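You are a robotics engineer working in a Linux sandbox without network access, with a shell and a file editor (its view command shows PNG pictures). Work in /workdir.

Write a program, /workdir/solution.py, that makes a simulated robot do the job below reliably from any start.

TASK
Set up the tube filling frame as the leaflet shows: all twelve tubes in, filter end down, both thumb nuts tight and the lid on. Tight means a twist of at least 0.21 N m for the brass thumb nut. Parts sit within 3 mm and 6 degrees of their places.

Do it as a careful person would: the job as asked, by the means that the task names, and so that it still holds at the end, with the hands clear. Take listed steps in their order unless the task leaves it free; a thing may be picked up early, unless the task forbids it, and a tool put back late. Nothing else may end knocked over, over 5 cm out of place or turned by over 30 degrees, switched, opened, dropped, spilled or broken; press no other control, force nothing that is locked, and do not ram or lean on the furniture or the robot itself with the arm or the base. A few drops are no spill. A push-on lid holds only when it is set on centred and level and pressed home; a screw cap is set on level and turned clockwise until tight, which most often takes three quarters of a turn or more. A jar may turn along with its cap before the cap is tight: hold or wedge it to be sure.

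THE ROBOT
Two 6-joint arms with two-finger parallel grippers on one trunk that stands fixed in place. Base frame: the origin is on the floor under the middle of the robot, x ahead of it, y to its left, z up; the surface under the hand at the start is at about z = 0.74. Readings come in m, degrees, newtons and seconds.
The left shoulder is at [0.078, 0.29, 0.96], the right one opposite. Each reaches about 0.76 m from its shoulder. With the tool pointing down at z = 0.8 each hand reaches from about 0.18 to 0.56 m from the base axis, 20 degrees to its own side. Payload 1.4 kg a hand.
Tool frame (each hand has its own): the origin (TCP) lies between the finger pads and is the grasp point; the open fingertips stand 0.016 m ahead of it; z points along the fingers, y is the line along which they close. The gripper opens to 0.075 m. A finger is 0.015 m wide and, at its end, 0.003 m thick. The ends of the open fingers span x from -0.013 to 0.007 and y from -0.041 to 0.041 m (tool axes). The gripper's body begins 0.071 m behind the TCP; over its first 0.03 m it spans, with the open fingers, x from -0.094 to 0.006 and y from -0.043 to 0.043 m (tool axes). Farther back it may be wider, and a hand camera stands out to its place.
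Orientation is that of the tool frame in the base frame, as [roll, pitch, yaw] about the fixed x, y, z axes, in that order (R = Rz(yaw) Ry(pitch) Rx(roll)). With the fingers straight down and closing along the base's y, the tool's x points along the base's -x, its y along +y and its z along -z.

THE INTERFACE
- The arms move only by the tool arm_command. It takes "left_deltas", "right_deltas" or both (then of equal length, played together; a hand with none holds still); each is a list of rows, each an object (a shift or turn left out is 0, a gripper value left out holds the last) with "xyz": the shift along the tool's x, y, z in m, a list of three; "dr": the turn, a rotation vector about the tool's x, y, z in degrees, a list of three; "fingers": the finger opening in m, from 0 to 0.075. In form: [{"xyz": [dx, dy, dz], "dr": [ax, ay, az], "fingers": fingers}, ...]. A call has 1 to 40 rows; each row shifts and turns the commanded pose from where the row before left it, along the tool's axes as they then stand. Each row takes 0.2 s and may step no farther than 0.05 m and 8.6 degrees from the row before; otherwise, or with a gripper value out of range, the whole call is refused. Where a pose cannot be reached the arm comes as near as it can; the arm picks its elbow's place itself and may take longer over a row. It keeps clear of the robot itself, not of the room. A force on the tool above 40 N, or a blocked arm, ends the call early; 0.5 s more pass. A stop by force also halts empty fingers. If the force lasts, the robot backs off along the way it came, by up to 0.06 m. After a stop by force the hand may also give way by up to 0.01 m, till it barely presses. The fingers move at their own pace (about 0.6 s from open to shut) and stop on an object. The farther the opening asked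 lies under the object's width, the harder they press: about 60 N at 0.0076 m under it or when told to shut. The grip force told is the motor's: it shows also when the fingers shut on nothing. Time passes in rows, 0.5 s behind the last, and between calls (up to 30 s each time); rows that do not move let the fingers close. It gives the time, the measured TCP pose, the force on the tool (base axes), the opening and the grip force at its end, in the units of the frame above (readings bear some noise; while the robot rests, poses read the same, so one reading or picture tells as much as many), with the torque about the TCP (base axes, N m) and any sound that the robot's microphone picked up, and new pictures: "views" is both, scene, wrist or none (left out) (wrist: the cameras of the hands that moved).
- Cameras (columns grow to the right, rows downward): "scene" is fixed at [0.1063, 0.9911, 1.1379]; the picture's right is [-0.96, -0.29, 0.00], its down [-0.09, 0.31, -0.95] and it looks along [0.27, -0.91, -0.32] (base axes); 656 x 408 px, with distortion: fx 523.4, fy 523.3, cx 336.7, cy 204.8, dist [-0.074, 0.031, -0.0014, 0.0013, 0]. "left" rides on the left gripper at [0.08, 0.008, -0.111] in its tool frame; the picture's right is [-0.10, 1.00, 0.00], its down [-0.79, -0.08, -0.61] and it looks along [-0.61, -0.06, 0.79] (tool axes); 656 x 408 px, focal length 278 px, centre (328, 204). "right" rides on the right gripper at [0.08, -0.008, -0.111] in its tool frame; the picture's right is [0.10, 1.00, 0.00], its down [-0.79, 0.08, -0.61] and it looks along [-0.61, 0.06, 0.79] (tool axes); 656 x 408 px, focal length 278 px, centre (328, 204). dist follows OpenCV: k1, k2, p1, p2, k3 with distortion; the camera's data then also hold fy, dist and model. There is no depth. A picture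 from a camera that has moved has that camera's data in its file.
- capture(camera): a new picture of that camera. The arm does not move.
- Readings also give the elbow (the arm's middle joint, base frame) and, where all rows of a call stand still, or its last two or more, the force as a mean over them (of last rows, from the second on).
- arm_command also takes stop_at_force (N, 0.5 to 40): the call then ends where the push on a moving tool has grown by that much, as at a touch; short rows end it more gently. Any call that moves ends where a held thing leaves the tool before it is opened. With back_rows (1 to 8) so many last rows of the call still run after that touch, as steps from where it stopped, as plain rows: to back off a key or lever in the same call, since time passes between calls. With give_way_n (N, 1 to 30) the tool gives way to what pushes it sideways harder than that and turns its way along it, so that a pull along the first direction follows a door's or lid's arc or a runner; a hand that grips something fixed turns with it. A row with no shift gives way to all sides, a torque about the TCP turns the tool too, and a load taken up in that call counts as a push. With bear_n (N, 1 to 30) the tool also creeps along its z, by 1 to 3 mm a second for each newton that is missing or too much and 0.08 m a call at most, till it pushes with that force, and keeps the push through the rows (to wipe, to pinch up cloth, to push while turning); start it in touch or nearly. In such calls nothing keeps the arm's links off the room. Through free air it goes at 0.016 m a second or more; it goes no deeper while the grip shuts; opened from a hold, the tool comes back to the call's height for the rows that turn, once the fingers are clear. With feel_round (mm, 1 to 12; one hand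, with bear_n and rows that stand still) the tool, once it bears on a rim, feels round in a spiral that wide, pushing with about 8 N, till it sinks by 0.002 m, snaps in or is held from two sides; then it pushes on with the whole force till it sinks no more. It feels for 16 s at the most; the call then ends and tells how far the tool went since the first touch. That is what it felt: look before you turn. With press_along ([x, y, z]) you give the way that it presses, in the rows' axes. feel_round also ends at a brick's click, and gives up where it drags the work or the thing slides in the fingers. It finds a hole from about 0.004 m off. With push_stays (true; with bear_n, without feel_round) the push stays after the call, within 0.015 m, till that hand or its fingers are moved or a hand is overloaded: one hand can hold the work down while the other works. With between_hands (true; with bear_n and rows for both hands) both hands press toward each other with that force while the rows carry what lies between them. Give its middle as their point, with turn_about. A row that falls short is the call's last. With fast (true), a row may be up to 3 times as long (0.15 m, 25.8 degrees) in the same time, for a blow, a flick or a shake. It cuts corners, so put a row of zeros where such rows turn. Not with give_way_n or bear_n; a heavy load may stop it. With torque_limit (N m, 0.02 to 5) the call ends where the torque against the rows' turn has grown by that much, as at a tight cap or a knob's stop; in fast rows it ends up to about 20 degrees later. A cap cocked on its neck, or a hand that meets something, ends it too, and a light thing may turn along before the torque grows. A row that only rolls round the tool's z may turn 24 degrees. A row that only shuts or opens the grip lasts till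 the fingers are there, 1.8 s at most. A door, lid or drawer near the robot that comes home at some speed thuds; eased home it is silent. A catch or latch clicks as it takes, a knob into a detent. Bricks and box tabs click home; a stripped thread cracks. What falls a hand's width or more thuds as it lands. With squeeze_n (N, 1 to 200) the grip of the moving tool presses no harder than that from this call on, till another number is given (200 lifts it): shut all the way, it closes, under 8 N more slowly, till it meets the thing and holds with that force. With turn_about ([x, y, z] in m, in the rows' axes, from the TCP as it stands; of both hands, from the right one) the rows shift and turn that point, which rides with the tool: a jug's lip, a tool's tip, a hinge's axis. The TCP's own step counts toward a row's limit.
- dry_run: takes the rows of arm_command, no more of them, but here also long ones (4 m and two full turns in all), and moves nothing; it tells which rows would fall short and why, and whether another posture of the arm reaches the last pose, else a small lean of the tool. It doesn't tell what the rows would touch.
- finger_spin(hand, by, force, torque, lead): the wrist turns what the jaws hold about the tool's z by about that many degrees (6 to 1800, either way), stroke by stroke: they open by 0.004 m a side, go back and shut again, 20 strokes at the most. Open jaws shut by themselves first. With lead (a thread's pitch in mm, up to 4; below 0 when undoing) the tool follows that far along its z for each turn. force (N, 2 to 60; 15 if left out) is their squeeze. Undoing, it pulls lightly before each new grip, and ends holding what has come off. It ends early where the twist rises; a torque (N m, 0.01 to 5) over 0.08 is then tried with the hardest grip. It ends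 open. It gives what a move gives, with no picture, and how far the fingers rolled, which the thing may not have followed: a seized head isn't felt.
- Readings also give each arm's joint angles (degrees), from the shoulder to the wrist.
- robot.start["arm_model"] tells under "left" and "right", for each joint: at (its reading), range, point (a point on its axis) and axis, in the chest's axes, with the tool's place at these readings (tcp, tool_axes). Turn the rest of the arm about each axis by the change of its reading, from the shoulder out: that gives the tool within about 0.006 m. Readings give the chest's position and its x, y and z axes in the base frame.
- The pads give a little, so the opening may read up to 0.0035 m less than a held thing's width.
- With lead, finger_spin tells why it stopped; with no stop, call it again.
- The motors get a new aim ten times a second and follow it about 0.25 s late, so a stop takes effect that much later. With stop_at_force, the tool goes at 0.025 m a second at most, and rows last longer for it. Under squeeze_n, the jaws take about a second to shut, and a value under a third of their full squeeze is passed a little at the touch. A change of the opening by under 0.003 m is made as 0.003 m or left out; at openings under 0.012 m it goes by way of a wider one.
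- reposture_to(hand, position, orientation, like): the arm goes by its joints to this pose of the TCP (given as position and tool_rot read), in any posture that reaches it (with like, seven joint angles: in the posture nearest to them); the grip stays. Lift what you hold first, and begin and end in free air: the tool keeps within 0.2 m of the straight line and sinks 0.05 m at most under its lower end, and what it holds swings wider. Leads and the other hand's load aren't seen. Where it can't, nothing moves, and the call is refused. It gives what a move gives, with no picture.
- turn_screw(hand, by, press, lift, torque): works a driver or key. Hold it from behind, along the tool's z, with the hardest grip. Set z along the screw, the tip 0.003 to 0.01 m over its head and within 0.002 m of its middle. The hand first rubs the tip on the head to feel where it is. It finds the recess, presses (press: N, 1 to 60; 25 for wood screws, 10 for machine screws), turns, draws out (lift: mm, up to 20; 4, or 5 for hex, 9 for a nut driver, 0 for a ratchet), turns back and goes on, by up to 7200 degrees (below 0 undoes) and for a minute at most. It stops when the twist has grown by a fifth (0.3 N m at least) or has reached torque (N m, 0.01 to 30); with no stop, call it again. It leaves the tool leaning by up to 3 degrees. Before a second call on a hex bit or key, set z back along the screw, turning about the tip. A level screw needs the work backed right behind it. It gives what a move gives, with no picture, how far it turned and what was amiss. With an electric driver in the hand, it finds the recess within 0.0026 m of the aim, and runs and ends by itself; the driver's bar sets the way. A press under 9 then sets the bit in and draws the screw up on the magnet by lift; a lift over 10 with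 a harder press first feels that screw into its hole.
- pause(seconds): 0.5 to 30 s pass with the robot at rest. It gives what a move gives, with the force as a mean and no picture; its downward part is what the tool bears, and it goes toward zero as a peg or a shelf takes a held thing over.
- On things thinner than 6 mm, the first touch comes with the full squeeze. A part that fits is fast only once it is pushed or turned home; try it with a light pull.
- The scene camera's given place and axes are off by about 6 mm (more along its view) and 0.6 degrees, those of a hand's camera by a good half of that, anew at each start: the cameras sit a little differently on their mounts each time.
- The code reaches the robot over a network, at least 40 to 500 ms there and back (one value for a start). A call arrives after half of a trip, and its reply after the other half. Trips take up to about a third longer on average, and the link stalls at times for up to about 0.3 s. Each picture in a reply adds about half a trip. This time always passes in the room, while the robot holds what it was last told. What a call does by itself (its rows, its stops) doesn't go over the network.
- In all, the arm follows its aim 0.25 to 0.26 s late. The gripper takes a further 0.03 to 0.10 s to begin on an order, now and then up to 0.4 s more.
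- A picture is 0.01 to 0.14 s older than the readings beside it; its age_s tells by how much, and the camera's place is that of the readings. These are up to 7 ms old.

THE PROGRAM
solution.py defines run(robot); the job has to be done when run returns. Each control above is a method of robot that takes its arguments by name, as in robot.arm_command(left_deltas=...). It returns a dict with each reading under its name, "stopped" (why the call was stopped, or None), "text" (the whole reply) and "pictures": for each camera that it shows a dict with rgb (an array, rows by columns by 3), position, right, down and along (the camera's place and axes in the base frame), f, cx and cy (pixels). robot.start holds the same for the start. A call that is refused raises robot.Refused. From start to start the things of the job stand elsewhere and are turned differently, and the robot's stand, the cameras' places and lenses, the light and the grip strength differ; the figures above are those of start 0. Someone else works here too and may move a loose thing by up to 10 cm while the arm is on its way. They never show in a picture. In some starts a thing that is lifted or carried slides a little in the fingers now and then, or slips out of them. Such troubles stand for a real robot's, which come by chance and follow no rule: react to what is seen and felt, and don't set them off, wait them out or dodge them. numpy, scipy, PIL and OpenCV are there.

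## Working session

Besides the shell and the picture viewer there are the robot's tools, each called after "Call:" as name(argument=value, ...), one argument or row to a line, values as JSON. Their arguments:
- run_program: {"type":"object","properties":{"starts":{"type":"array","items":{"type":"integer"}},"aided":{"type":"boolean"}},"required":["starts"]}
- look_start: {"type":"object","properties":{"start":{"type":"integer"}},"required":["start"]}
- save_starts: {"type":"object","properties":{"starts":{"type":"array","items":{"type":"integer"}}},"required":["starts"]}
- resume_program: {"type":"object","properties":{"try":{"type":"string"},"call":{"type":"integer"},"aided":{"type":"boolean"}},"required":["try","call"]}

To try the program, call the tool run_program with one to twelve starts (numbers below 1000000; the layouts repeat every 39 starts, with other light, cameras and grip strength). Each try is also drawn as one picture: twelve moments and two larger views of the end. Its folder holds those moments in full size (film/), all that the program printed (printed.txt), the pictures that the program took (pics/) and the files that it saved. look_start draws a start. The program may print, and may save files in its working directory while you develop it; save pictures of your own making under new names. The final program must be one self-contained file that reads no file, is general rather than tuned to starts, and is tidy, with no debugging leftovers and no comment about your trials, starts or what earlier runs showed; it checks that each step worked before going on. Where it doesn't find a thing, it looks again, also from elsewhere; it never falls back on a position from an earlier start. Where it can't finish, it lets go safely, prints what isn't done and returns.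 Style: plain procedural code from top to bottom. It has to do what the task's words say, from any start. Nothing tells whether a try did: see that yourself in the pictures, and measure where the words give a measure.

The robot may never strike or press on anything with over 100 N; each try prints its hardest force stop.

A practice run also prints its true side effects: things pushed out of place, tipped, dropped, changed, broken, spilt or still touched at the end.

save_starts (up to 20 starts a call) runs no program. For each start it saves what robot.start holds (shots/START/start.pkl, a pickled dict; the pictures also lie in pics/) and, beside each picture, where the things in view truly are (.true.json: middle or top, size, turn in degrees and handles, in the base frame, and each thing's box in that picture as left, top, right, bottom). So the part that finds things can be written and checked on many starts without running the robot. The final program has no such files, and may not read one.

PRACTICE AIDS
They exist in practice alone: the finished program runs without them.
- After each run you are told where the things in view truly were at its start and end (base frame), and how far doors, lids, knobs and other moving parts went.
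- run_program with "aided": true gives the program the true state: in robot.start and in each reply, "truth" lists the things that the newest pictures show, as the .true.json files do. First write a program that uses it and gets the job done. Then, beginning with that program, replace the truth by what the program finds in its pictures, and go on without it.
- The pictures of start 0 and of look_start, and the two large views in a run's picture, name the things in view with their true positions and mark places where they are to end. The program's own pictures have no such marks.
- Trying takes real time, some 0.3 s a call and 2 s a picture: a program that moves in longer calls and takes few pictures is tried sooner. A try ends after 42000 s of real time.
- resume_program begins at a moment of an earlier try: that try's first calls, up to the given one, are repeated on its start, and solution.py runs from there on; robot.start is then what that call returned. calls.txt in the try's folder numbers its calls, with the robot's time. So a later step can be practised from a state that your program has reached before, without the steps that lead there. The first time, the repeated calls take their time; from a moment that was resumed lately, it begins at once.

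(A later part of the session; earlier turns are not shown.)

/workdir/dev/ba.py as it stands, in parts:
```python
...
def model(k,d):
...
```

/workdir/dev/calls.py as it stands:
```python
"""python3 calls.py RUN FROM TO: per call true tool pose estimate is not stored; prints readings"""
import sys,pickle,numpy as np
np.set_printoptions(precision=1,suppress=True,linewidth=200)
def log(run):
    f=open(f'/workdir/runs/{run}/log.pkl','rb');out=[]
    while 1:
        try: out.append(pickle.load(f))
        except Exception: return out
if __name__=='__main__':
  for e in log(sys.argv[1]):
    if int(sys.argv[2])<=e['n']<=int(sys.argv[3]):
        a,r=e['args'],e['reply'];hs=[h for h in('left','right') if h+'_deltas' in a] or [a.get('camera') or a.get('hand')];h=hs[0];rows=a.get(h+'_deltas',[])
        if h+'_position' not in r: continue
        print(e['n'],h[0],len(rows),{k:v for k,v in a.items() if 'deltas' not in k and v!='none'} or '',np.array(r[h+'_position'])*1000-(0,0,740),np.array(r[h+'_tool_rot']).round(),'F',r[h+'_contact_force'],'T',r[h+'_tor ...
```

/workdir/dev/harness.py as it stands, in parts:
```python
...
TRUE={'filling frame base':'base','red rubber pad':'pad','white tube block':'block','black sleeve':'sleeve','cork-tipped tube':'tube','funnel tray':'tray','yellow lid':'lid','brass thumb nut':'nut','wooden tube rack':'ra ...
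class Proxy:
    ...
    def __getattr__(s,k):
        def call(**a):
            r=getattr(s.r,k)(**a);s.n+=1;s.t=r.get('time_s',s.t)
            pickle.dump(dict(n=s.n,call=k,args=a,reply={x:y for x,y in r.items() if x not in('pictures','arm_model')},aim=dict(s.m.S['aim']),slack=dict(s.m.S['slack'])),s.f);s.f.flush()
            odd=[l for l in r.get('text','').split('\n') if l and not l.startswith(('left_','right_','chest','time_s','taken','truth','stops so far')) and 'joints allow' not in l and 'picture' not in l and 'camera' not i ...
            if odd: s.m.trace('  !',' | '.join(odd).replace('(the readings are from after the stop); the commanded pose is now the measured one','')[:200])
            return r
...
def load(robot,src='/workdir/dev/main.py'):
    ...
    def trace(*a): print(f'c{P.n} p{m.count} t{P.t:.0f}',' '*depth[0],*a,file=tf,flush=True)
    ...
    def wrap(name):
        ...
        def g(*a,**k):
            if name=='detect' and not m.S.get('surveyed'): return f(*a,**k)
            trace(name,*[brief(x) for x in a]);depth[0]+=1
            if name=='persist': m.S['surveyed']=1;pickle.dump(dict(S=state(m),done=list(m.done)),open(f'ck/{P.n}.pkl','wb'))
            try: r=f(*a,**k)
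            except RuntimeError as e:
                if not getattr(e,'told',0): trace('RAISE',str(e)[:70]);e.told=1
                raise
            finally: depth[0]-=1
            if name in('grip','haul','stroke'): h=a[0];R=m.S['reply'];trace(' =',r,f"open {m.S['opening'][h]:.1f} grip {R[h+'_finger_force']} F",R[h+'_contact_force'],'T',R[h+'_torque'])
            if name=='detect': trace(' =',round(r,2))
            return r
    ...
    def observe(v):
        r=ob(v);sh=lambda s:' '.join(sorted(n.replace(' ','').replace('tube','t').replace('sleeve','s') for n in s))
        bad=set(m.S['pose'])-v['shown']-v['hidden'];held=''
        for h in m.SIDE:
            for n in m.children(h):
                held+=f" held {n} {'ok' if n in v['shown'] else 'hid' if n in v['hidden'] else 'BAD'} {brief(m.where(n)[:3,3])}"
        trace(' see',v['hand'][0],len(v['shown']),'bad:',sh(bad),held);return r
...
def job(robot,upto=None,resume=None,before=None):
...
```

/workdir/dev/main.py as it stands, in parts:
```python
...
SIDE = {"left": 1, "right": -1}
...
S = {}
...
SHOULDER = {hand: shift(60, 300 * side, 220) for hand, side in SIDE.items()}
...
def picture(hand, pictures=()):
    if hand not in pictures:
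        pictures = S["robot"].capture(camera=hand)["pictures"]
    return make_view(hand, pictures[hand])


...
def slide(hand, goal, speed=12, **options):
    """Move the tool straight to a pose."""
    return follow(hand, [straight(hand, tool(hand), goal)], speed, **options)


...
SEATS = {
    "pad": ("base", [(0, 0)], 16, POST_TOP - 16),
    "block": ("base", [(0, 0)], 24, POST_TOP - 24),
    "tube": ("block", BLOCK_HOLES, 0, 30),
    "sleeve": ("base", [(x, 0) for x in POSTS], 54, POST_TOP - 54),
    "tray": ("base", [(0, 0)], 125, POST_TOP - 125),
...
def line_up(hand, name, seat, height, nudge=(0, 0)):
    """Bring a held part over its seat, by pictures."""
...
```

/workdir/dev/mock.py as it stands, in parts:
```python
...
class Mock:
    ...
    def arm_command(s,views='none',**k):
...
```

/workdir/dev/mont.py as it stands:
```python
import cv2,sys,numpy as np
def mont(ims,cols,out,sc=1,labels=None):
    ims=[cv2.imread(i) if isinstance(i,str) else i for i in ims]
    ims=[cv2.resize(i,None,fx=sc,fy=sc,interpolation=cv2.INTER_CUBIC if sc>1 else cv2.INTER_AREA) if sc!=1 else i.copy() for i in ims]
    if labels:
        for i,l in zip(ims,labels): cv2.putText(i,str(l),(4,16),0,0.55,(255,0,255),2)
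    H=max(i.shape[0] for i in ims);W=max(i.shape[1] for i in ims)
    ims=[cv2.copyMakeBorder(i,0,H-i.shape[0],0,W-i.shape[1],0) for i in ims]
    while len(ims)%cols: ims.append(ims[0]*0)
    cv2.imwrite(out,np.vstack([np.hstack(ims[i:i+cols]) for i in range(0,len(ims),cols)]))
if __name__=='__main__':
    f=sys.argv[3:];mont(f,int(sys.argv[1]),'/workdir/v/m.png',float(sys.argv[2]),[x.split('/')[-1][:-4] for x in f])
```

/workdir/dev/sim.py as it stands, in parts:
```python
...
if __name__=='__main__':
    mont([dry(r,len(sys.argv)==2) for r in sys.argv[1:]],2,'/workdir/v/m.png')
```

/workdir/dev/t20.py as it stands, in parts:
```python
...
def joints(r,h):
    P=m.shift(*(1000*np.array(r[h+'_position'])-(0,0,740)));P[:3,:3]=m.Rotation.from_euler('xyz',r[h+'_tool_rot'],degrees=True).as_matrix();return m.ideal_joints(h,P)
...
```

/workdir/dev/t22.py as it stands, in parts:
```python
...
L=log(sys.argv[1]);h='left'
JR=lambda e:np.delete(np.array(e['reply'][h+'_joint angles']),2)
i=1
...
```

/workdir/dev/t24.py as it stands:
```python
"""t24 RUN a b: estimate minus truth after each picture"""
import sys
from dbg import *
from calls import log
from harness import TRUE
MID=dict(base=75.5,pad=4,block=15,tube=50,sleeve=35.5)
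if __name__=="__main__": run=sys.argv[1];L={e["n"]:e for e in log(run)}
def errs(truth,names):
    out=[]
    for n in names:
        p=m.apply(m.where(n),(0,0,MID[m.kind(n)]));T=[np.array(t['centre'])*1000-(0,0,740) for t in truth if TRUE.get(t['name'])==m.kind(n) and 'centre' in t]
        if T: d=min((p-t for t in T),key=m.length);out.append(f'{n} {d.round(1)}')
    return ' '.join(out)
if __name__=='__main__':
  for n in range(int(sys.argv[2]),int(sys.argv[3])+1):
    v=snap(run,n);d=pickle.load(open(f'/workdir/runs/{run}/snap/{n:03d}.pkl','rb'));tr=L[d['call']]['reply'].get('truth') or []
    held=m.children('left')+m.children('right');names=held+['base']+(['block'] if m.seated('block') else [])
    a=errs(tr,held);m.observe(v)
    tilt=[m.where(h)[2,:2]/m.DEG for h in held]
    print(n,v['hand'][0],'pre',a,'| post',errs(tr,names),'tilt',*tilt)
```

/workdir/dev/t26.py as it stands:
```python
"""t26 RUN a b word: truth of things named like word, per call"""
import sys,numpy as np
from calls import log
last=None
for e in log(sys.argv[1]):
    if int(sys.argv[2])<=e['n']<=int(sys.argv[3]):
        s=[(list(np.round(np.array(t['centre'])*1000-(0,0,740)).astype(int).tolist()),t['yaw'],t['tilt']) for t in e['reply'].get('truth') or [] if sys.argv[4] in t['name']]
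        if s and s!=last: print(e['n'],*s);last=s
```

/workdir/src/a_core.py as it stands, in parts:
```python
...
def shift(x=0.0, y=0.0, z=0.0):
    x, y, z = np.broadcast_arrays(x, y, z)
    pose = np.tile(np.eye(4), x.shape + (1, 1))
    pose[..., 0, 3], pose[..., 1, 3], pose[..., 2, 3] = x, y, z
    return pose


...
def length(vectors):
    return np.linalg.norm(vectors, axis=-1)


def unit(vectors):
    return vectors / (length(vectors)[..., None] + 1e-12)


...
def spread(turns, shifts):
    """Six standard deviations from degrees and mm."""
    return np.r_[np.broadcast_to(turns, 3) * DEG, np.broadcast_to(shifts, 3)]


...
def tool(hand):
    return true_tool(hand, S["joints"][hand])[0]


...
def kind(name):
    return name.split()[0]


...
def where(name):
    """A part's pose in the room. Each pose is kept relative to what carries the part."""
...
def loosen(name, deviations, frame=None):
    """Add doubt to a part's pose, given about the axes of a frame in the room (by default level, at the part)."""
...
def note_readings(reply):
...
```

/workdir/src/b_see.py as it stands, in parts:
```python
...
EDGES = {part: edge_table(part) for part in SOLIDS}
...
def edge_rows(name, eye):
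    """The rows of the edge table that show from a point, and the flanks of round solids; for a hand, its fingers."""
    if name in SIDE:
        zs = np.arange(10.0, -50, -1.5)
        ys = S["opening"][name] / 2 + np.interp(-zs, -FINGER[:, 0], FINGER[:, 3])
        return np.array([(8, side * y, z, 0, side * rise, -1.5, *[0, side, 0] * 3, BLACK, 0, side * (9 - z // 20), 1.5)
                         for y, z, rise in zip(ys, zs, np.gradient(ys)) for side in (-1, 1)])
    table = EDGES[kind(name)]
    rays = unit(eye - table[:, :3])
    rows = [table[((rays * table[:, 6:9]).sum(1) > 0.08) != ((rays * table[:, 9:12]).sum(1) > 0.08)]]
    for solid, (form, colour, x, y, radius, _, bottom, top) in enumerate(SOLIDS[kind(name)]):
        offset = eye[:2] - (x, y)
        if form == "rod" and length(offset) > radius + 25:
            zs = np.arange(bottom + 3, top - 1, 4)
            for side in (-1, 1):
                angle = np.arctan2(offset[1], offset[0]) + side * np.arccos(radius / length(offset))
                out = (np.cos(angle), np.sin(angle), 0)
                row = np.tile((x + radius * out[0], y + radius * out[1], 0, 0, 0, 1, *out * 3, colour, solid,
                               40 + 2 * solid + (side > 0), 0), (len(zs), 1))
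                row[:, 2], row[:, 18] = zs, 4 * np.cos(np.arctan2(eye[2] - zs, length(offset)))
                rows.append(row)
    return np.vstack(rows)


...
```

```bash
cd /workdir/dev; cat t20.py; python3 t20.py 027_start1 left 33 41;  python3 t20.py 027_start1 left 76 82; python3 t20.py 027_start1 left 121 128; python3 t20.py 027_start1 left 149 156
```

```text
import sys
from dbg import *
from calls import log
def joints(r,h):
    P=m.shift(*(1000*np.array(r[h+'_position'])-(0,0,740)));P[:3,:3]=m.Rotation.from_euler('xyz',r[h+'_tool_rot'],degrees=True).as_matrix();return m.ideal_joints(h,P)
if __name__=='__main__':
  L=log(sys.argv[1]);h=sys.argv[2]
  for a,b in zip(sys.argv[3::2],sys.argv[4::2]):
    for i,e in enumerate(L[:-1]):
        if int(a)<=e['n']<=int(b) and h+'_deltas' in e['args']:
            aim=L[i+1]['aim'][h];q=joints(e['reply'],h);q0=joints([x for x in L[:i] if h+'_position' in x['reply']][-1]['reply'],h)
            print(e['n'],len(e['args'][h+'_deltas']),'daim',(aim-e['aim'][h])/m.DEG,'dq',(q-q0)/m.DEG,'aim-q',(aim-q)/m.DEG)
33 10 daim [ -0.1   5.1   6.3 -11.1  -0.7   0.1] dq [ -0.4   5.1   6.3 -11.6  -0.2   0.1] aim-q [ 0.1  0.4 -0.1 -0.4 -0.2  0.4]
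34 1 daim [ 0.2 -0.5  0.   0.   0.   0. ] dq [ 0.2 -0.  -0.4 -0.1  0.1  0. ] aim-q [ 0.1 -0.   0.3 -0.3 -0.2  0.4]
35 1 daim [-0.1 -0.   0.4  0.   0.   0. ] dq [-0.   0.   0.7  0.2  0.   0.1] aim-q [-0.  -0.   0.  -0.5 -0.3  0.3]
36 1 daim [-0.   0.5 -0.5  0.   0.   0. ] dq [-0.  -0.1  0.2 -0.3 -0.  -0.1] aim-q [ 0.   0.5 -0.7 -0.2 -0.2  0.4]
37 1 daim [ 0.1 -0.5 -0.2  0.   0.   0. ] dq [ 0.1  0.1 -1.2  0.   0.   0.1] aim-q [ 0.  -0.1  0.4 -0.2 -0.3  0.3]
38 2 daim [-0.1 -0.1  0.9  0.   0.   0. ] dq [-0.2 -0.1  1.6 -0.1 -0.1 -0. ] aim-q [ 0.1 -0.1 -0.3 -0.2 -0.1  0.3]
39 2 daim [ 0.1 -0.1 -0.7  0.   0.   0. ] dq [ 0.2  0.1 -1.6  0.1 -0.   0. ] aim-q [ 0.1 -0.2  0.6 -0.3 -0.1  0.3]
40 7 daim [-0.   1.7  1.4 -1.5  0.9 -1.2] dq [ 0.1  1.   2.3 -1.5  0.2 -0.5] aim-q [ 0.   0.5 -0.2 -0.3  0.5 -0.4]
41 7 daim [ 0.   1.   0.3 -1.3  0.   0. ] dq [ 0.   0.1  0.3 -0.6  0.7 -0.3] aim-q [-0.   1.3 -0.3 -0.9 -0.1 -0.1]
76 10 daim [ -0.1   5.2   5.9 -11.6   0.1   0.2] dq [ -0.3   5.2   5.2 -10.3   0.3   0.2] aim-q [ 0.1  0.6 -0.1 -0.7  0.3  0.5]
77 1 daim [ 0.2  0.1 -0.3  0.   0.   0. ] dq [ 0.1  0.3 -0.3 -0.1 -0.1 -0. ] aim-q [ 0.2  0.5 -0.1 -0.5  0.3  0.5]
78 1 daim [ 0.1 -0.6  0.4  0.   0.   0. ] dq [0.2 0.  0.3 0.2 0.1 0.1] aim-q [ 0.1 -0.1  0.1 -0.7  0.3  0.4]
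79 1 daim [-0.1 -0.1 -0.3  0.   0.   0. ] dq [-0.1 -0.  -0.4  0.  -0.  -0. ] aim-q [ 0.1 -0.3  0.2 -0.8  0.3  0.4]
80 1 daim [ 0.1 -0.1  0.4  0.   0.   0. ] dq [ 0.  -0.1  0.5 -0.1 -0.  -0. ] aim-q [ 0.1 -0.3  0.1 -0.6  0.3  0.5]
81 1 daim [-0.1 -0.1 -0.3  0.   0.   0. ] dq [-0.  -0.4  0.2 -0.2  0.1  0.1] aim-q [ 0.1  0.1 -0.5 -0.4  0.3  0.4]
82 7 daim [-0.   1.9  0.6 -1.8 -0.8 -1.1] dq [-0.   1.1  1.  -2.3 -0.1 -0.7] aim-q [ 0.1  0.8 -0.9  0.  -0.5  0. ]
121 10 daim [ -0.1   6.2   5.  -11.2  -0.2  -0.2] dq [ -0.    6.1   5.2 -11.3  -0.1  -0.1] aim-q [-0.   0.4  0.2 -1.1 -0.5 -0.3]
122 1 daim [-0.1  0.1 -0.3  0.   0.   0. ] dq [-0.1  0.4 -0.9 -0.   0.1  0. ] aim-q [-0.   0.1  0.7 -1.  -0.6 -0.3]
123 1 daim [ 0.1 -0.7  0.8  0.   0.   0. ] dq [ 0.1 -0.1  1.   0.   0.  -0. ] aim-q [-0.1 -0.5  0.5 -1.1 -0.6 -0.3]
124 1 daim [-0.2 -0.1 -0.4  0.   0.   0. ] dq [-0.2 -0.4  0.3 -0.2 -0.4 -0. ] aim-q [-0.  -0.2 -0.1 -0.9 -0.3 -0.3]
125 1 daim [ 0.   0.6 -0.3  0.   0.   0. ] dq [ 0.   0.1 -0.  -0.3  0.1 -0.1] aim-q [-0.   0.3 -0.4 -0.6 -0.3 -0.1]
126 1 daim [ 0.  -0.5 -0.1  0.   0.   0. ] dq [-0.1 -0.1 -0.2  0.  -0.1 -0.2] aim-q [ 0.  -0.1 -0.2 -0.6 -0.2  0.1]
127 1 daim [0.1 0.5 0.3 0.  0.  0. ] dq [ 0.1  0.1  0.3 -0.4 -0.  -0. ] aim-q [ 0.   0.4 -0.3 -0.3 -0.2  0.1]
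128 6 daim [ 0.   1.5  0.  -1.2  0.9  1.1] dq [ 0.   1.3 -0.2 -0.7  0.1  0.6] aim-q [-0.   0.5 -0.  -0.8  0.5  0.7]
149 6 daim [-0.5  0.8  3.  -3.6  0.1 -1.5] dq [-0.7  0.9  2.9 -3.6 -0.1 -1.2] aim-q [ 0.1 -0.2  1.  -2.1  0.3  0.2]
150 2 daim [ 0.   0.9 -0.5  0.   0.   0. ] dq [ 0.2  0.6  0.  -0.6  0.2  0.1] aim-q [-0.1  0.   0.5 -1.6  0.1  0.2]
151 1 daim [-0.   0.1  0.3  0.   0.   0. ] dq [-0.1  0.1  0.2  0.   0.1 -0. ] aim-q [-0.   0.1  0.6 -1.6 -0.   0.2]
152 3 daim [ 0.1 -0.6  0.3 -0.5 -0.8  1.4] dq [ 0.1 -0.3  0.2 -0.4 -0.1  0.9] aim-q [-0.1 -0.3  0.7 -1.7 -0.8  0.7]
153 1 daim [-0.2  0.6 -0.2  0.   0.   0. ] dq [-0.3  0.3 -0.  -0.1 -0.1 -0.1] aim-q [ 0.  -0.   0.5 -1.6 -0.6  0.7]
154 1 daim [ 0.1 -0.6  0.3  0.   0.   0. ] dq [ 0.2 -0.  -0.2  0.   0.1  0.1] aim-q [-0.  -0.6  0.9 -1.7 -0.7  0.7]
155 1 daim [-0.1 -0.1  0.2  0.   0.   0. ] dq [-0.2 -0.1  0.3 -0.1 -0.  -0. ] aim-q [-0.  -0.6  0.8 -1.6 -0.7  0.7]
```

```bash
cd /workdir
python3 - <<'E'
import re
p='/workdir/src/b_see.py';s=open(p).read()
s=s.replace('''    table = EDGES[kind(name)]
    rays =''','''    table = EDGES[kind(name)].copy()
    if name == "pad" and S["parent"][name] in SIDE:
        table[:, 1] *= S["opening"][S["parent"][name]] / 56
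    rays =''')
open(p,'w').write(s)
E
cd dev; python3 -c "import build"; cat > /workdir/solution.py <<'E'
import sys;sys.path.insert(0,'/workdir/dev')
import harness,os,numpy as np
def before(m,P):
    th=m.thread;S=m.S;start=int(os.getcwd().split('start')[1])
    def truth(name):
        c=m.where(name)[:3,3]
        T=[t for t in S['reply'].get('truth') or [] if harness.TRUE.get(t['name'])==m.kind(name)]
        if T:
            t=min(T,key=lambda t:m.length(np.array(t['centre'][:2])*1000-c[:2]));return round(t['foot_top_z'][0]*1000-740),t['tilt']
    def thread(hand,name,seat):
        if m.kind(name)!={23:'tube',9:'block',1:'pad'}[start]: return th(hand,name,seat)
        sup,_,_,depth=m.SEATS[m.kind(name)]
        def err(): return m.where(name)[:3,3]-(m.where(sup)@seat)[:3,3]-(0,0,depth)
        for k,off in enumerate([(-3,0),(2,0),(0,2.5),(-2,-2),(-4,1),(0,0),(3,2),(-1,-3)]):
            rad=m.unit((m.where(name)[:3,3]-m.SHOULDER[hand][:3,3])*(1,1,0));tan=np.cross((0,0,1),rad);B=np.array([rad,tan,(0,0,1)])
            m.line_up(hand,name,seat,depth+3,(off[0]*rad+off[1]*tan)[:2]);e0=err()
            down=-m.tool(hand)[2,:3];t0=P.t
            r=P.arm_command(**{hand+'_deltas':[{}]*3},bear_n=6,feel_round=5,press_along=down.round(4).tolist(),views='wrist');m.note_readings(r)
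            e1=err();F=r[hand+'_contact_force'];tr=truth(name)
            m.loosen(name,m.spread(2,2));m.observe(m.picture(hand,r['pictures']));e2=err()
            m.trace('EXP',off,B@e0,B@e1,B@e2,F,tr,round(P.t-t0,1))
            S['aim'][hand]=S['joints'][hand];S['slack'][hand]=np.zeros(6)
            m.slide(hand,m.shift(0,0,14-e2[2])@m.tool(hand),4)
            R=S['reply']
            try:
                r=P.reposture_to(hand=hand,position=R[hand+'_position'],orientation=R[hand+'_tool_rot'],like=R[hand+'_joint angles']);q=S['joints'][hand];m.note_readings(r)
                S['aim'][hand]=q;S['slack'][hand]=np.zeros(6);S['bias'][hand]=np.zeros(6);m.trace('REP',(S['joints'][hand]-q)/m.DEG)
            except P.Refused as e: m.trace('REFUSED',e)
            m.loosen(name,m.spread(1,1));m.observe(m.picture(hand))
        raise ValueError
    m.thread=thread
def run(robot):
    harness.job(robot,'tube 2',before=before)
E
```

```text
(no output)
```

Call:
run_program(
  starts=[23,9],
  aided=true,
)

```text
start 23: the program ran to its end; ended at 452 s after 200 calls; force stops 0; side effects: hw tube is still touched; picture: runs/028_start23/film.png
truly, at the start (base frame, m): filling frame base middle [0.364, -0.036, 0.816], turned 172.0 degrees; red rubber pad middle [0.584, 0.262, 0.744], turned 90.0 degrees; white tube block middle [0.456, 0.254, 0.755], turned -96.0 degrees; cork-tipped tube middle [0.325, 0.27, 0.796], turned -89.0 degrees; cork-tipped tube middle [0.326, 0.238, 0.796], turned -89.0 degrees; cork-tipped tube middle [0.327, 0.206, 0.796], turned -89.0 degrees; cork-tipped tube middle [0.327, 0.174, 0.796], turned -89.0 degrees; cork-tipped tube middle [0.328, 0.142, 0.796], turned -89.0 degrees; cork-tipped tube middle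 [0.328, 0.11, 0.796], turned -89.0 degrees; cork-tipped tube middle [0.289, 0.27, 0.796], turned -89.0 degrees; cork-tipped tube middle [0.29, 0.238, 0.796], turned -89.0 degrees; cork-tipped tube middle [0.291, 0.206, 0.796], turned -89.0 degrees; cork-tipped tube middle [0.291, 0.174, 0.796], turned -89.0 degrees; cork-tipped tube middle [0.292, 0.142, 0.796], turned -89.0 degrees; cork-tipped tube middle [0.292, 0.11, 0.796], turned -89.0 degrees; black sleeve middle [0.365, -0.305, 0.775], turned 100.0 degrees
truly, at the end (base frame, m): filling frame base middle [0.364, -0.036, 0.816], turned 172.0 degrees; red rubber pad middle [0.364, -0.036, 0.76], turned 172.0 degrees; white tube block middle [0.364, -0.036, 0.779], turned -8.0 degrees; cork-tipped tube middle [0.326, 0.27, 0.796], turned -89.0 degrees; cork-tipped tube middle [0.327, 0.238, 0.796], turned -89.0 degrees; cork-tipped tube middle [0.327, 0.206, 0.796], turned -89.0 degrees; cork-tipped tube middle [0.327, 0.174, 0.796], turned -89.0 degrees; cork-tipped tube middle [0.328, 0.142, 0.796], turned -89.0 degrees; cork-tipped tube middle [0.328, 0.11, 0.796], turned -89.0 degrees; cork-tipped tube middle [0.423, -0.047, 0.893], turned -67.0 degrees; cork-tipped tube middle [0.291, 0.238, 0.796], turned -89.0 degrees; cork-tipped tube middle [0.291, 0.206, 0.796], turned -89.0 degrees; cork-tipped tube middle [0.291, 0.174, 0.796], turned -89.0 degrees; cork-tipped tube middle [0.292, 0.142, 0.796], turned -89.0 degrees; cork-tipped tube middle [0.292, 0.11, 0.796], turned -89.0 degrees; black sleeve middle [0.365, -0.305, 0.775], turned 100.0 degrees
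FAILED the tube doesn't sit in the hand as it should
done to ['block'] 200 calls 452 s 30 cpu 5 retries

start 9: the program ran to its end; ended at 705 s after 340 calls; force stops 0; side effects: hw block is still touched; picture: runs/028_start9/film.png
truly, at the start (base frame, m): filling frame base middle [0.5, 0.003, 0.816], turned -100.0 degrees; red rubber pad middle [0.587, 0.328, 0.744], turned -82.0 degrees; white tube block middle [0.447, 0.29, 0.755], turned -84.0 degrees; cork-tipped tube middle [0.308, 0.383, 0.796], turned -84.0 degrees; cork-tipped tube middle [0.311, 0.351, 0.796], turned -84.0 degrees; cork-tipped tube middle [0.314, 0.319, 0.796], turned -84.0 degrees; cork-tipped tube middle [0.317, 0.287, 0.796], turned -84.0 degrees; cork-tipped tube middle [0.32, 0.255, 0.796], turned -84.0 degrees; cork-tipped tube middle [0.323, 0.223, 0.796], turned -84.0 degrees; cork-tipped tube middle [0.272, 0.379, 0.796], turned -84.0 degrees; cork-tipped tube middle [0.275, 0.347, 0.796], turned -84.0 degrees; cork-tipped tube middle [0.278, 0.315, 0.796], turned -84.0 degrees; cork-tipped tube middle [0.281, 0.284, 0.796], turned -84.0 degrees; cork-tipped tube middle [0.284, 0.252, 0.796], turned -84.0 degrees; cork-tipped tube middle [0.287, 0.22, 0.796], turned -84.0 degrees; black sleeve middle [0.296, -0.202, 0.775], turned 42.0 degrees
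truly, at the end (base frame, m): filling frame base middle [0.36, -0.004, 0.816], turned -145.0 degrees; red rubber pad middle [0.36, -0.004, 0.76], turned 36.0 degrees; white tube block middle [0.357, 0.003, 0.901], turned 32.0 degrees; cork-tipped tube middle [0.308, 0.383, 0.796], turned -84.0 degrees; cork-tipped tube middle [0.311, 0.351, 0.796], turned -84.0 degrees; cork-tipped tube middle [0.314, 0.319, 0.796], turned -84.0 degrees; cork-tipped tube middle [0.317, 0.287, 0.796], turned -84.0 degrees; cork-tipped tube middle [0.32, 0.255, 0.796], turned -84.0 degrees; cork-tipped tube middle [0.323, 0.223, 0.796], turned -84.0 degrees; cork-tipped tube middle [0.272, 0.379, 0.796], turned -84.0 degrees; cork-tipped tube middle [0.275, 0.347, 0.796], turned -84.0 degrees; cork-tipped tube middle [0.278, 0.315, 0.796], turned -84.0 degrees; cork-tipped tube middle [0.281, 0.284, 0.796], turned -84.0 degrees; cork-tipped tube middle [0.284, 0.252, 0.796], turned -84.0 degrees; cork-tipped tube middle [0.287, 0.22, 0.796], turned -84.0 degrees; black sleeve middle [0.296, -0.202, 0.775], turned 42.0 degrees
   m.assemble(m.done)
    ~~~~~~~~~~^^^^^^^^
  File "/workdir/runs/028_start9/main_used.py", line 2035, in assemble
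    persist(advance, next_tube() if kind(step) == "tube" else step)
    ~~~~~~~^^^^^^^^^^^^^^^^^^^^^^^^^^^^^^^^^^^^^^^^^^^^^^^^^^^^^^^^
  File "/workdir/dev/harness.py", line 46, in g
    try: r=f(*a,**k)
           ~^^^^^^^^
  File "/workdir/runs/028_start9/main_used.py", line 1953, in persist
    if step(*arguments):
       ~~~~^^^^^^^^^^^^
  File "/workdir/runs/028_start9/main_used.py", line 1918, in advance
    if not put_in_frame(hand, name):
           ~~~~~~~~~~~~^^^^^^^^^^^^
  File "/workdir/dev/harness.py", line 46, in g
    try: r=f(*a,**k)
           ~^^^^^^^^
  File "/workdir/runs/028_start9/main_used.py", line 1842, in put_in_frame
    thread(hand, name, seat)
    ~~~~~~^^^^^^^^^^^^^^^^^^
  File "solution.py", line 30, in thread
    raise ValueError
ValueError

done to ['pad'] 340 calls 705 s 44 cpu 0 retries
```

```bash
cd /workdir; grep -v "line_up\|watch_over" runs/028_start23/trace.txt | tail -32 | cut -c1-250; echo; grep "EXP\|REP\|REF\|!\|thread\|let_go" runs/028_start9/trace.txt | cut -c1-260
```

```text
c164 p66 t385     see l 9 bad: t12  held tube 12 BAD [398.9 -33.   42.7]
c170 p67 t394      see l 9 bad:   held tube 12 ok [430.1 -53.1  56.7]
c172 p68 t395      see l 8 bad: t12  held tube 12 BAD [432.  -52.6  55.6]
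c172 p68 t395     RAISE the tube doesn't sit in the hand as it should
c172 p68 t395   PRINT Trying again: the tube doesn't sit in the hand as 
c172 p68 t395   recover
c174 p68 t399   put_in_frame left tube 12
c175 p69 t400     see l 9 bad:   held tube 12 ok [431.2 -50.6  92.6]
c183 p70 t409      see l 9 bad:   held tube 12 ok [429.5 -50.9  55.5]
c184 p70 t427      ! the left tool went since the first touch: [-0.0056, -0.0009, -0.0035]
c184 p71 t427     see l 9 bad:   held tube 12 ok [433.3 -61.   40.1]
c184 p71 t427    EXP (-3, 0) [-3.8 -0.1  1.9] [  3.7  -2.8 -15.9] [  6.   -4.8 -13.6] [5.0, -4.9, 6.6] (54, 24) 18.7
c186 p71 t431    REP [-0.   0.   0.1 -0.1 -0.1  0.1]
c187 p72 t431     see l 9 bad: t12  held tube 12 BAD [398.4 -34.2  37.7]
c191 p73 t438      see l 8 bad: t12  held tube 12 BAD [432.9 -55.6  56.8]
c191 p73 t438     RAISE the tube doesn't sit in the hand as it should
c191 p73 t438   PRINT Trying again: the tube doesn't sit in the hand as 
c191 p73 t438   recover
c193 p73 t441   put_in_frame left tube 12
c194 p74 t443     see l 8 bad: t12  held tube 12 BAD [430.9 -52.3  83.5]
c194 p74 t443    RAISE the tube doesn't sit in the hand as it should
c194 p74 t443   PRINT Trying again: the tube doesn't sit in the hand as 
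c194 p74 t443   recover
c196 p74 t446   put_in_frame left tube 12
c197 p75 t447     see l 8 bad: t12  held tube 12 BAD [430.4 -52.   84. ]
c197 p75 t447    RAISE the tube doesn't sit in the hand as it should
c197 p75 t447   PRINT Trying again: the tube doesn't sit in the hand as 
c197 p75 t447   recover
c199 p75 t450   put_in_frame left tube 12
c200 p76 t452     see l 8 bad: t12  held tube 12 BAD [431.5 -53.   88.3]
c200 p76 t452    RAISE the tube doesn't sit in the hand as it should
c200 p76 t452   PRINT Trying again: the tube doesn't sit in the hand as 

c28 p19 t110     let_go right lid None <379,-527,0> #6
c40 p23 t142     let_go left block None <434,408,0> #6
c75 p30 t236    thread left pad <0,0,16>
c114 p39 t283    let_go left pad base <376,6,17> #6
c141 p46 t357      ! the left tool went since the first touch: [0.0021, -0.0035, -0.009] | stopped in row 3 (left hand): it sank and bears again, or is held from two sides; the commanded pose is now the measured one
c141 p47 t357    EXP (-3, 0) [-3.  -0.4  3.5] [-1.8 -1.4 -9.4] [-1.6  0.7 -9. ] [5.7, -4.0, 4.8] (132, 5) 11.6
c143 p47 t361    REP [ 0.   0.6  0.2 -0.2  1.   0. ]
c151 p50 t388      ! the left tool went since the first touch: [0.004, 0.0048, 0.0001]
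c151 p51 t388    EXP (2, 0) [ 2.5 -0.2  3.7] [ 0.3  6.9 -1. ] [-0.5  6.5 -0.3] [-5.9, 5.1, 3.6] (151, 2) 17.8
c153 p51 t391    REP [ 0.  -0.1  0.2 -0.2  0.2 -0.1]
c183 p58 t433      ! the left tool went since the first touch: [0.0001, 0.0102, -0.0156] | stopped in row 3 (left hand): it sank and bears again, or is held from two sides; the commanded pose is now the measured one
c183 p59 t433    EXP (0, 2.5) [-2.3  3.   1.7] [ -8.5  15.7 -15.9] [ -8.   15.1 -15. ] [-0.3, 0.4, 0.5] (115, 10) 14.8
c185 p59 t438    REP [-0.   0.1 -0.   0.1  0.5 -0. ]
c221 p67 t504      ! the left tool went since the first touch: [-0.0073, -0.0076, -0.0739]
c221 p68 t504    EXP (-2, -2) [-1.6 -1.7  3.8] [ -5.3 -10.3 -73.8] [ -4.5 -10.5 -72.6] [-0.1, -1.1, -0.3] (75, 1) 22.7
c223 p68 t510    REP [-0.   0.2 -0.2  0.   0.4  0. ]
c232 p72 t538      ! the left tool went since the first touch: [0.0073, 0.0004, 0.0001]
c232 p73 t538    EXP (-4, 1) [-3.9  0.7  3.4] [ 1.6  6.1 -1.3] [ 1.9  6.3 -1.2] [-5.0, 5.4, 2.4] (151, 1) 18.0
c234 p73 t542    REP [-0.   0.1  0.1 -0.1  0.4 -0. ]
c264 p80 t590      ! the left tool went since the first touch: [0.0019, 0.0063, 0.0]
c264 p81 t590    EXP (0, 0) [ 1.1 -0.1  4.4] [-0.8  7.8 -0.9] [-1.7  7.3 -0.1] [-6.5, 3.6, 5.3] (151, 0) 18.1
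c266 p81 t593    REP [-0.   0.   0.   0.   0.5 -0. ]
c297 p88 t639      ! the left tool went since the first touch: [0.0061, 0.002, -0.0137] | stopped in row 3 (left hand): it sank and bears again, or is held from two sides; the commanded pose is now the measured one
c297 p89 t639    EXP (3, 2) [3.2 1.3 3.2] [  6.6  11.9 -13.4] [  6.6  10.9 -12.8] [-0.4, -0.7, 1.1] (119, 8) 16.7
c299 p89 t643    REP [-0.   0.2 -0.   0.   0.2 -0.1]
c337 p96 t701      ! the left tool went since the first touch: [-0.0003, -0.0006, -0.0053] | stopped in row 3 (left hand): it sank and bears again, or is held from two sides; the commanded pose is now the measured one
c337 p97 t701    EXP (-1, -3) [ 0.2 -7.9  1.7] [ 0.7 -9.5 -9.3] [ 0.7 -8.7 -9.3] [3.5, -4.8, 5.2] (132, 5) 4.5
c339 p97 t705    REP [-0.1  0.5  0.1  0.   0.5  0.1]
```

```bash
cd /workdir/dev; cat > t27.py <<'E'
import sys,pickle
from dbg import *
from calls import log
from t20 import joints
rows=[]
for run in '024_start1 024_start23 024_start80 024_start9 027_start1 027_start23 027_start80 027_start9 028_start9 028_start23'.split():
    L=log(run);last={}
    for i,e in enumerate(L[:-1]):
        for h in m.SIDE:
            if h+'_position' not in e['reply']: continue
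            q=joints(e['reply'],h)
            if h+'_deltas' in e['args'] and h in last and not e['reply']['stopped'] and 'bear_n' not in e['args']:
                rows.append(dict(run=run,h=h,n=e['n'],k=len(e['args'][h+'_deltas']),a0=e['aim'][h],a1=L[i+1]['aim'][h],q0=last[h],q1=q,F=e['reply'][h+'_contact_force'],o=e['reply'][h+'_opening'],D=e['args'][h+'_deltas']))
            last[h]=q
pickle.dump(rows,open('/tmp/moves.pkl','wb'))
R=[(a,b,c) for a,b,c in zip(rows,rows[1:],rows[2:]) if a['run']==c['run'] and a['h']==b['h']==c['h'] and c['n']-a['n']<5 and abs(c['a1']-c['a0']).max()<1.5*m.DEG and abs(c['a1']-c['a0']).max()>0 and c['k']<=3]
print(len(R))
for j in range(6):
    X=[];Y=[]
    for a,b,c in R:
        l2,l1,l0=[(x[k1]-x[k2])[j]/m.DEG for x,k1,k2 in((a,'a0','q0'),(b,'a0','q0'),(c,'a0','q0'))];d=(c['a1']-c['a0'])[j]/m.DEG
        X.append([l0,l1,l2,d,np.sign(d)*(abs(d)>.02),1]);Y.append((c['a1']-c['q1'])[j]/m.DEG)
    X=np.array(X);Y=np.array(Y);w=np.linalg.lstsq(X,Y,rcond=None)[0];r=Y-X@w
    print(j,w,'res',r.std().round(2),'mad',(np.median(abs(r))*1.48).round(2),'naive',(Y-X[:,0]).std().round(2))
# elbow lag against reading: position-dependent?
import matplotlib;matplotlib.use('Agg');import matplotlib.pyplot as plt
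f,ax=plt.subplots(2,2,figsize=(14,9))
for a,(run,lo,hi) in zip(ax.flat,[('027_start23',104,400),('027_start1',148,330),('028_start9',130,340),('024_start23',123,400)]):
    Z=[x for x in rows if x['run']==run and lo<x['n']<hi and x['h']=='left'];a.scatter([x['a1'][2]/m.DEG for x in Z],[(x['a1']-x['q1'])[2]/m.DEG for x in Z],c=[np.sign(x['a1'][2]-x['a0'][2]) for x in Z],cmap='bwr',edgecolors='k');a.set_title(run)
plt.savefig('/workdir/v/m.png')
E
python3 t27.py
```

```text
1085
0 [ 0.7  0.1  0.1  0.2 -0.   0. ] res 0.08 mad 0.06 naive 0.08
1 [ 0.6  0.2  0.1  0.5  0.  -0. ] res 0.16 mad 0.13 naive 0.33
2 [ 0.4  0.3  0.1  0.2  0.  -0. ] res 0.29 mad 0.27 naive 0.34
3 [0.5 0.2 0.2 0.6 0.1 0. ] res 0.3 mad 0.15 naive 0.38
4 [ 0.9 -0.  -0.1  0.8 -0.2  0. ] res 0.38 mad 0.1 naive 0.45
5 [ 0.9  0.1  0.   0.7 -0.2  0. ] res 0.1 mad 0.06 naive 0.14Traceback (most recent call last):
  File "/workdir/dev/t27.py", line 26, in <module>
    import matplotlib;matplotlib.use('Agg');import matplotlib.pyplot as plt
    ^^^^^^^^^^^^^^^^^
ModuleNotFoundError: No module named 'matplotlib'
```

```bash
cd /workdir/dev
grep -n "let_go\|see" ../runs/024_start23/trace.txt | grep -A3 "let_go left tube" | cut -c1-150; tail -5 ../runs/027_start80/trace.txt; grep -c . ../runs/027_start80/trace.txt;  cut -c1-130 ../runs/027_start80/trace.txt | grep -v "line_up\|watch" | head -150
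```

```text
116:c151 p45 t284    let_go left tube 12 block <433,-63,23> #6
119:c153 p46 t287      see l 8 bad: t12 
122:c155 p47 t292      see l 10 bad:  
126:c156 p48 t296     see l 15 bad: t10 t2 t4 t6 t8 
--
355:c358 p81 t506    let_go left tube 10 block <437,-35,23> #6
358:c360 p82 t509      see l 9 bad: t10 
361:c362 p83 t514      see l 9 bad: t10 t12 
363:c363 p84 t516      see l 8 bad: t10 t12 
c131 p58 t402   pick left pad <-88,0,19>
c133 p59 t409     see l 15 bad: t2 t3 t5 
c134 p59 t411      ! left hand out of reach, approached as far as the arm can: row 8 (row 8: the arm would meet the robot's body; short by 0.011 m and 0.0 degrees)
c134 p59 t411    RAISE out of reach
c134 p59 t411   PRINT Trying again: out of reach
140
c17 p16 t63  persist station_base
c17 p16 t63   tow_or_clear base ((112,[-0.5 -0.9],#5)) (nut 1)
c17 p16 t63    pick left nut 1 <1,1,32>
c19 p17 t84      see l 5 bad:  
c21 p17 t90     grip left nut 1
c22 p17 t93      = None open 27.6 grip 15.9 F [-0.8, 0.5, 0.8] T [0.03, 0.02, 0.04]
c24 p18 t97      see l 5 bad:   held nut 1 ok [359.6 -11.9  96.3]
c24 p18 t97    put_on_table left nut 1 {} #550
c25 p19 t101      see l 5 bad:   held nut 1 ok [542.3 121.1  90. ]
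c27 p19 t106     let_go left nut 1 None <544,120,0> #6
c29 p20 t110       see l 5 bad:  
c29 p20 t110   tow_or_clear base ((112,[-0.7 -0.7],#5)) ()
c29 p20 t110    tow base 112 [-0.7 -0.7] #5
c31 p21 t122      see r 11 bad: t10 t12 t3 t4 t5 t6 t8 
c34 p21 t128     grip right base
c35 p21 t130      = None open 7.6 grip 53.0 F [-1.7, -2.4, 5.0] T [-0.14, -0.16, -0.09]
c35 p21 t130     haul right <342,14,84>
c43 p21 t144      = None open 31.6 grip 0.0 F [0.8, 0.6, 0.3] T [0.01, 0.02, 0.03]
c44 p22 t147      see r 9 bad: t10 t12 t3 t4 t5 t6 t7 t8 t9 
c44 p22 t147  persist advance pad
c44 p22 t147   tow_or_clear pad ((-112,[-0.3 -1. ],#3)) ()
c44 p22 t147    tow pad -112 [-0.3 -1. ] #3
c46 p23 t157      see l 2 bad:  
c58 p24 t176      see l 2 bad:  
c58 p24 t176   pick left pad <1,0,18>
c60 p25 t181     see l 7 bad: t1 
c60 p25 t181    RAISE no free way for the left hand
c60 p25 t181   PRINT Trying again: no free way for the left hand
c60 p25 t181   recover
c62 p25 t184   pick left pad <84,-0,18>
c63 p26 t192     see l 7 bad: t10 t11 t5 t6 t7 t8 t9 
c63 p26 t192    RAISE no free way for the left hand
c63 p26 t192   PRINT Trying again: no free way for the left hand
c63 p26 t192   recover
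c65 p26 t195   tow_or_clear pad ((-112,[-1.  0.],#11)) (block)
c65 p26 t195    pick left block <2,0,22>
c66 p27 t207      see l 9 bad: t7 
c69 p27 t213     grip left block
c70 p27 t215      = None open 55.9 grip 53.2 F [5.7, 3.5, 5.0] T [-0.06, 0.31, 0.04]
c72 p28 t219      see l 8 bad:   held block ok [513.5 481.5  97.1]
c72 p28 t219    put_on_table left block {} #550
c73 p29 t227      see l 8 bad:   held block ok [389.9 640.6  95.7]
c76 p29 t233     let_go left block None <399,650,0> #6
c78 p30 t237       see l 4 bad: t1 t2 t3 
c78 p30 t237   tow_or_clear pad ((-112,[-1.  0.],#11)) ()
c78 p30 t237    tow pad -112 [-1.  0.] #11
c79 p31 t243     detect ({}) tray <0,0,0> [ 638.5 -116.8] 130
c79 p31 t243      = 0
c79 p31 t243      see l 1 bad: tray 
c91 p32 t264      see l 3 bad: tray 
c91 p32 t264   locate tray
c92 p33 t267    detect ({}) base <0,0,0> [359.7 127.2] 130
c92 p33 t267     = 0
c92 p33 t267     see r 5 bad: base block 
c92 p33 t267   locate base
c93 p34 t272     see l 7 bad:  
c93 p34 t272   pick left pad <1,0,18>
c95 p35 t278     see l 5 bad: t1 t2 t3 
c100 p35 t286    grip left pad
c101 p35 t288     = None open 52.9 grip 52.7 F [-9.5, -2.6, 1.1] T [-0.09, -0.08, -0.03]
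c103 p36 t292     see l 6 bad: t2 t6  held pad ok [561.8 418.5  85.1]
c103 p36 t292   put_in_frame left pad
c104 p36 t299      ! stopped in row 28 (left hand): the held thing left the tool; the commanded pose is now the measured one
c104 p36 t299    RAISE stopped in row 28 (left hand): the held thing left the tool; the comma
c104 p36 t299   PRINT Trying again: stopped in row 28 (left hand): the h
c104 p36 t299   recover
c104 p36 t299    forget pad
c106 p36 t301   search pad
c107 p37 t304     see l 4 bad:  
c108 p38 t307     see l 6 bad: tray 
c108 p38 t307    detect (,) pad <0,0,0> [416.9 194.6] 170
c108 p38 t307     = 0
c109 p39 t310     see l 4 bad:  
c109 p39 t310    detect (,,) pad <0,0,0> [416.9 194.6] 170
c109 p39 t310     = 0
c110 p40 t313     see l 4 bad: tray 
c110 p40 t313    detect (,,,) pad <0,0,0> [416.9 194.6] 220
c110 p40 t313     = 0
c111 p41 t318     see l 4 bad:  
c111 p41 t318    detect (,,,) pad <0,0,0> [416.9 194.6] 280
c111 p41 t318     = 0
c112 p42 t323     see l 17 bad:  
c112 p42 t323    detect (,,,) pad <0,0,0> [416.9 194.6] 360
c112 p42 t323     = 0
c113 p43 t328     see r 1 bad:  
c113 p43 t328    detect (,,,) pad <0,0,0> [416.9 194.6] 760
c113 p43 t328     = 0
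c114 p44 t334     see l 15 bad:  
c114 p44 t334    detect (,,,) pad <0,0,0> [416.9 194.6] 760
c114 p44 t334     = 0
c115 p45 t340     see r 3 bad:  
c115 p45 t340    detect (,,,) pad <0,0,0> [416.9 194.6] 760
c115 p45 t340     = 0
c116 p46 t348     see l 3 bad: t1 t11 t12 t2 t3 t4 t5 t6 t7 t8 t9 
c116 p46 t348    detect (,,,) pad <0,0,0> [416.9 194.6] 760
c116 p46 t348     = 0
c117 p47 t353     see r 4 bad:  
c117 p47 t353    detect (,,,) pad <0,0,0> [416.9 194.6] 760
c117 p47 t353     = 0
c118 p47 t357      ! right hand out of reach, approached as far as the arm can: row 11 (row 11: the arm would meet the robot's bod
c118 p47 t357    RAISE out of reach
c118 p47 t357   PRINT Trying again: out of reach
c118 p47 t357   recover
c120 p47 t360   search pad
c121 p48 t363     see l 2 bad:  
c122 p49 t366     see l 3 bad:  
c122 p49 t366    detect (,) pad <0,0,0> [416.9 194.6] 170
c122 p49 t366     = 0
c123 p50 t369     see l 6 bad:  
c123 p50 t369    detect (,,) pad <0,0,0> [416.9 194.6] 170
c123 p50 t369     = 0
c124 p51 t373     see l 5 bad:  
c124 p51 t373    detect (,,,) pad <0,0,0> [416.9 194.6] 220
c124 p51 t373     = 0
c125 p52 t376     see l 5 bad: tray 
c125 p52 t376    detect (,,,) pad <0,0,0> [416.9 194.6] 280
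c125 p52 t376     = 0
c126 p53 t382     see l 1 bad:  
c126 p53 t382    detect (,,,) pad <0,0,0> [416.9 194.6] 360
c126 p53 t382     = 0
c127 p54 t386     see r 1 bad:  
c127 p54 t386    detect (,,,) pad <0,0,0> [416.9 194.6] 760
c127 p54 t386     = 0
c128 p55 t390     see r 2 bad:  
c128 p55 t390    detect (,,,) pad <0,0,0> [416.9 194.6] 760
c128 p55 t390     = 0
c129 p56 t394     see l 10 bad: t1 t2 t4 t6 t8 
c129 p56 t394    detect (,,,) pad <0,0,0> [416.9 194.6] 760
c129 p56 t394     = 0
c130 p57 t397     see r 2 bad:  
c130 p57 t397    detect (,,,) pad <0,0,0> [416.9 194.6] 760
c130 p57 t397     = 0
c131 p58 t402     see l 13 bad:  
c131 p58 t402    detect (,,,) pad <0,0,0> [416.9 194.6] 760
c131 p58 t402     = 0.7
c131 p58 t402   pick left pad <-88,0,19>
c133 p59 t409     see l 15 bad: t2 t3 t5 
c134 p59 t411      ! left hand out of reach, approached as far as the arm can: row 8 (row 8: the arm would meet the robot's body; 
c134 p59 t411    RAISE out of reach
c134 p59 t411   PRINT Trying again: out of reach
```

```bash
cd /workdir/runs; for r in 024_start23 027_start23 028_start23 024_start80 024_start1 024_start9; do echo $r; grep "pick\|left the tool\|haul\|let_go" $r/trace.txt | cut -c1-110 | head -14; done; grep -l "left the tool" */calls.txt */printed.txt 2>/dev/null; cd ../dev; python3 t26.py 027_start80 100 108 pad; python3 calls.py 027_start80 101 106
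```

```text
024_start23
c17 p16 t61   pick left pad <46,-0,18>
c56 p24 t134    let_go left pad base <368,-31,17> #6
c58 p25 t138   pick left block <-1,0,23>
c66 p26 t155      ! stopped in row 7 (left hand): the held thing left the tool; the commanded pose is now the 
c66 p26 t155    RAISE stopped in row 7 (left hand): the held thing left the tool; the commanded pose is now th
c66 p26 t155   PRINT Trying again: stopped in row 7 (left hand): the held thing left the tool; the commanded p
c70 p28 t163   pick left block <-1,0,23>
c101 p35 t212    let_go left block base <367,-39,25> #6
c103 p36 t216   pick left tube 12 <3,-0,89>
c109 p37 t227   pick left tube 12 <3,-0,89>
c113 p38 t235   pick left tube 12 <3,2,89>
c151 p45 t284    let_go left tube 12 block <433,-63,23> #6
c155 p47 t292   pick left tube 10 <3,1,89>
c358 p81 t506    let_go left tube 10 block <437,-35,23> #6
027_start23
c17 p16 t62   pick left pad <-46,0,18>
c62 p31 t154    let_go left pad base <368,-31,17> #6
c64 p32 t158   pick left block <-1,0,23>
c90 p39 t210    let_go left block base <368,-31,25> #6
c92 p40 t213   pick left tube 12 <3,1,89>
028_start23
c22 p21 t92   pick left pad <46,-0,18>
c48 p30 t144    let_go left pad base <366,-30,17> #6
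c50 p31 t148   pick left block <1,0,23>
c76 p39 t195    let_go left block base <365,-30,25> #6
c78 p40 t198   pick left tube 12 <3,1,89>
024_start80
c17 p16 t62    pick left nut 1 <-1,-1,32>
c31 p19 t106     let_go left nut 1 None <543,120,0> #6
024_start1
024_start9
c17 p16 t60    pick right lid <-0,0,28>
c33 p19 t112     let_go right lid None <381,-528,0> #6
018_start0/printed.txt
022_start0/printed.txt
100 ([571, 424, 4], -98.0, 0)
102 ([572, 425, 19], -98.0, 0)
103 ([564, 422, 90], -98.0, 0)
104 ([431, 289, 14], -179.0, 21)
101 l 6 {'squeeze_n': 200} [568.1 421.4  19. ] [ 179.   12. -105.] F [-9.5, -2.6, 1.1] T [-0.09, -0.08, -0.03] o52.9 52.7 
102 l 5  [569.4 421.4  36.1] [ 180.   12. -105.] F [9.1, 2.1, -3.3] T [-0.02, -0.03, -0.04] o52.9 52.1 
103 l 8 {'views': 'wrist'} [563.6 420.7 108.1] [ 180.   12. -105.] F [3.4, 0.5, -3.0] T [-0.04, -0.05, -0.05] o52.9 52.8 
104 l 37 {'views': 'wrist'} [428.3 191.4 207.8] [176.   8. 116.] F [0.4, -0.6, -0.7] T [0.04, -0.02, 0.0] o0.0 40.6 stopped in row 28 (left hand): the held 
105 l 2  [428.3 191.4 207.8] [176.   8. 116.] F [0.6, 0.7, -0.5] T [0.0, -0.01, -0.03] o0.0 40.7 
106 r 2  [ 605.2 -188.4  105.4] [ 179.   27. -134.] F [-1.2, -0.4, -0.8] T [-0.01, 0.01, -0.01] o0.0 40.8 
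```

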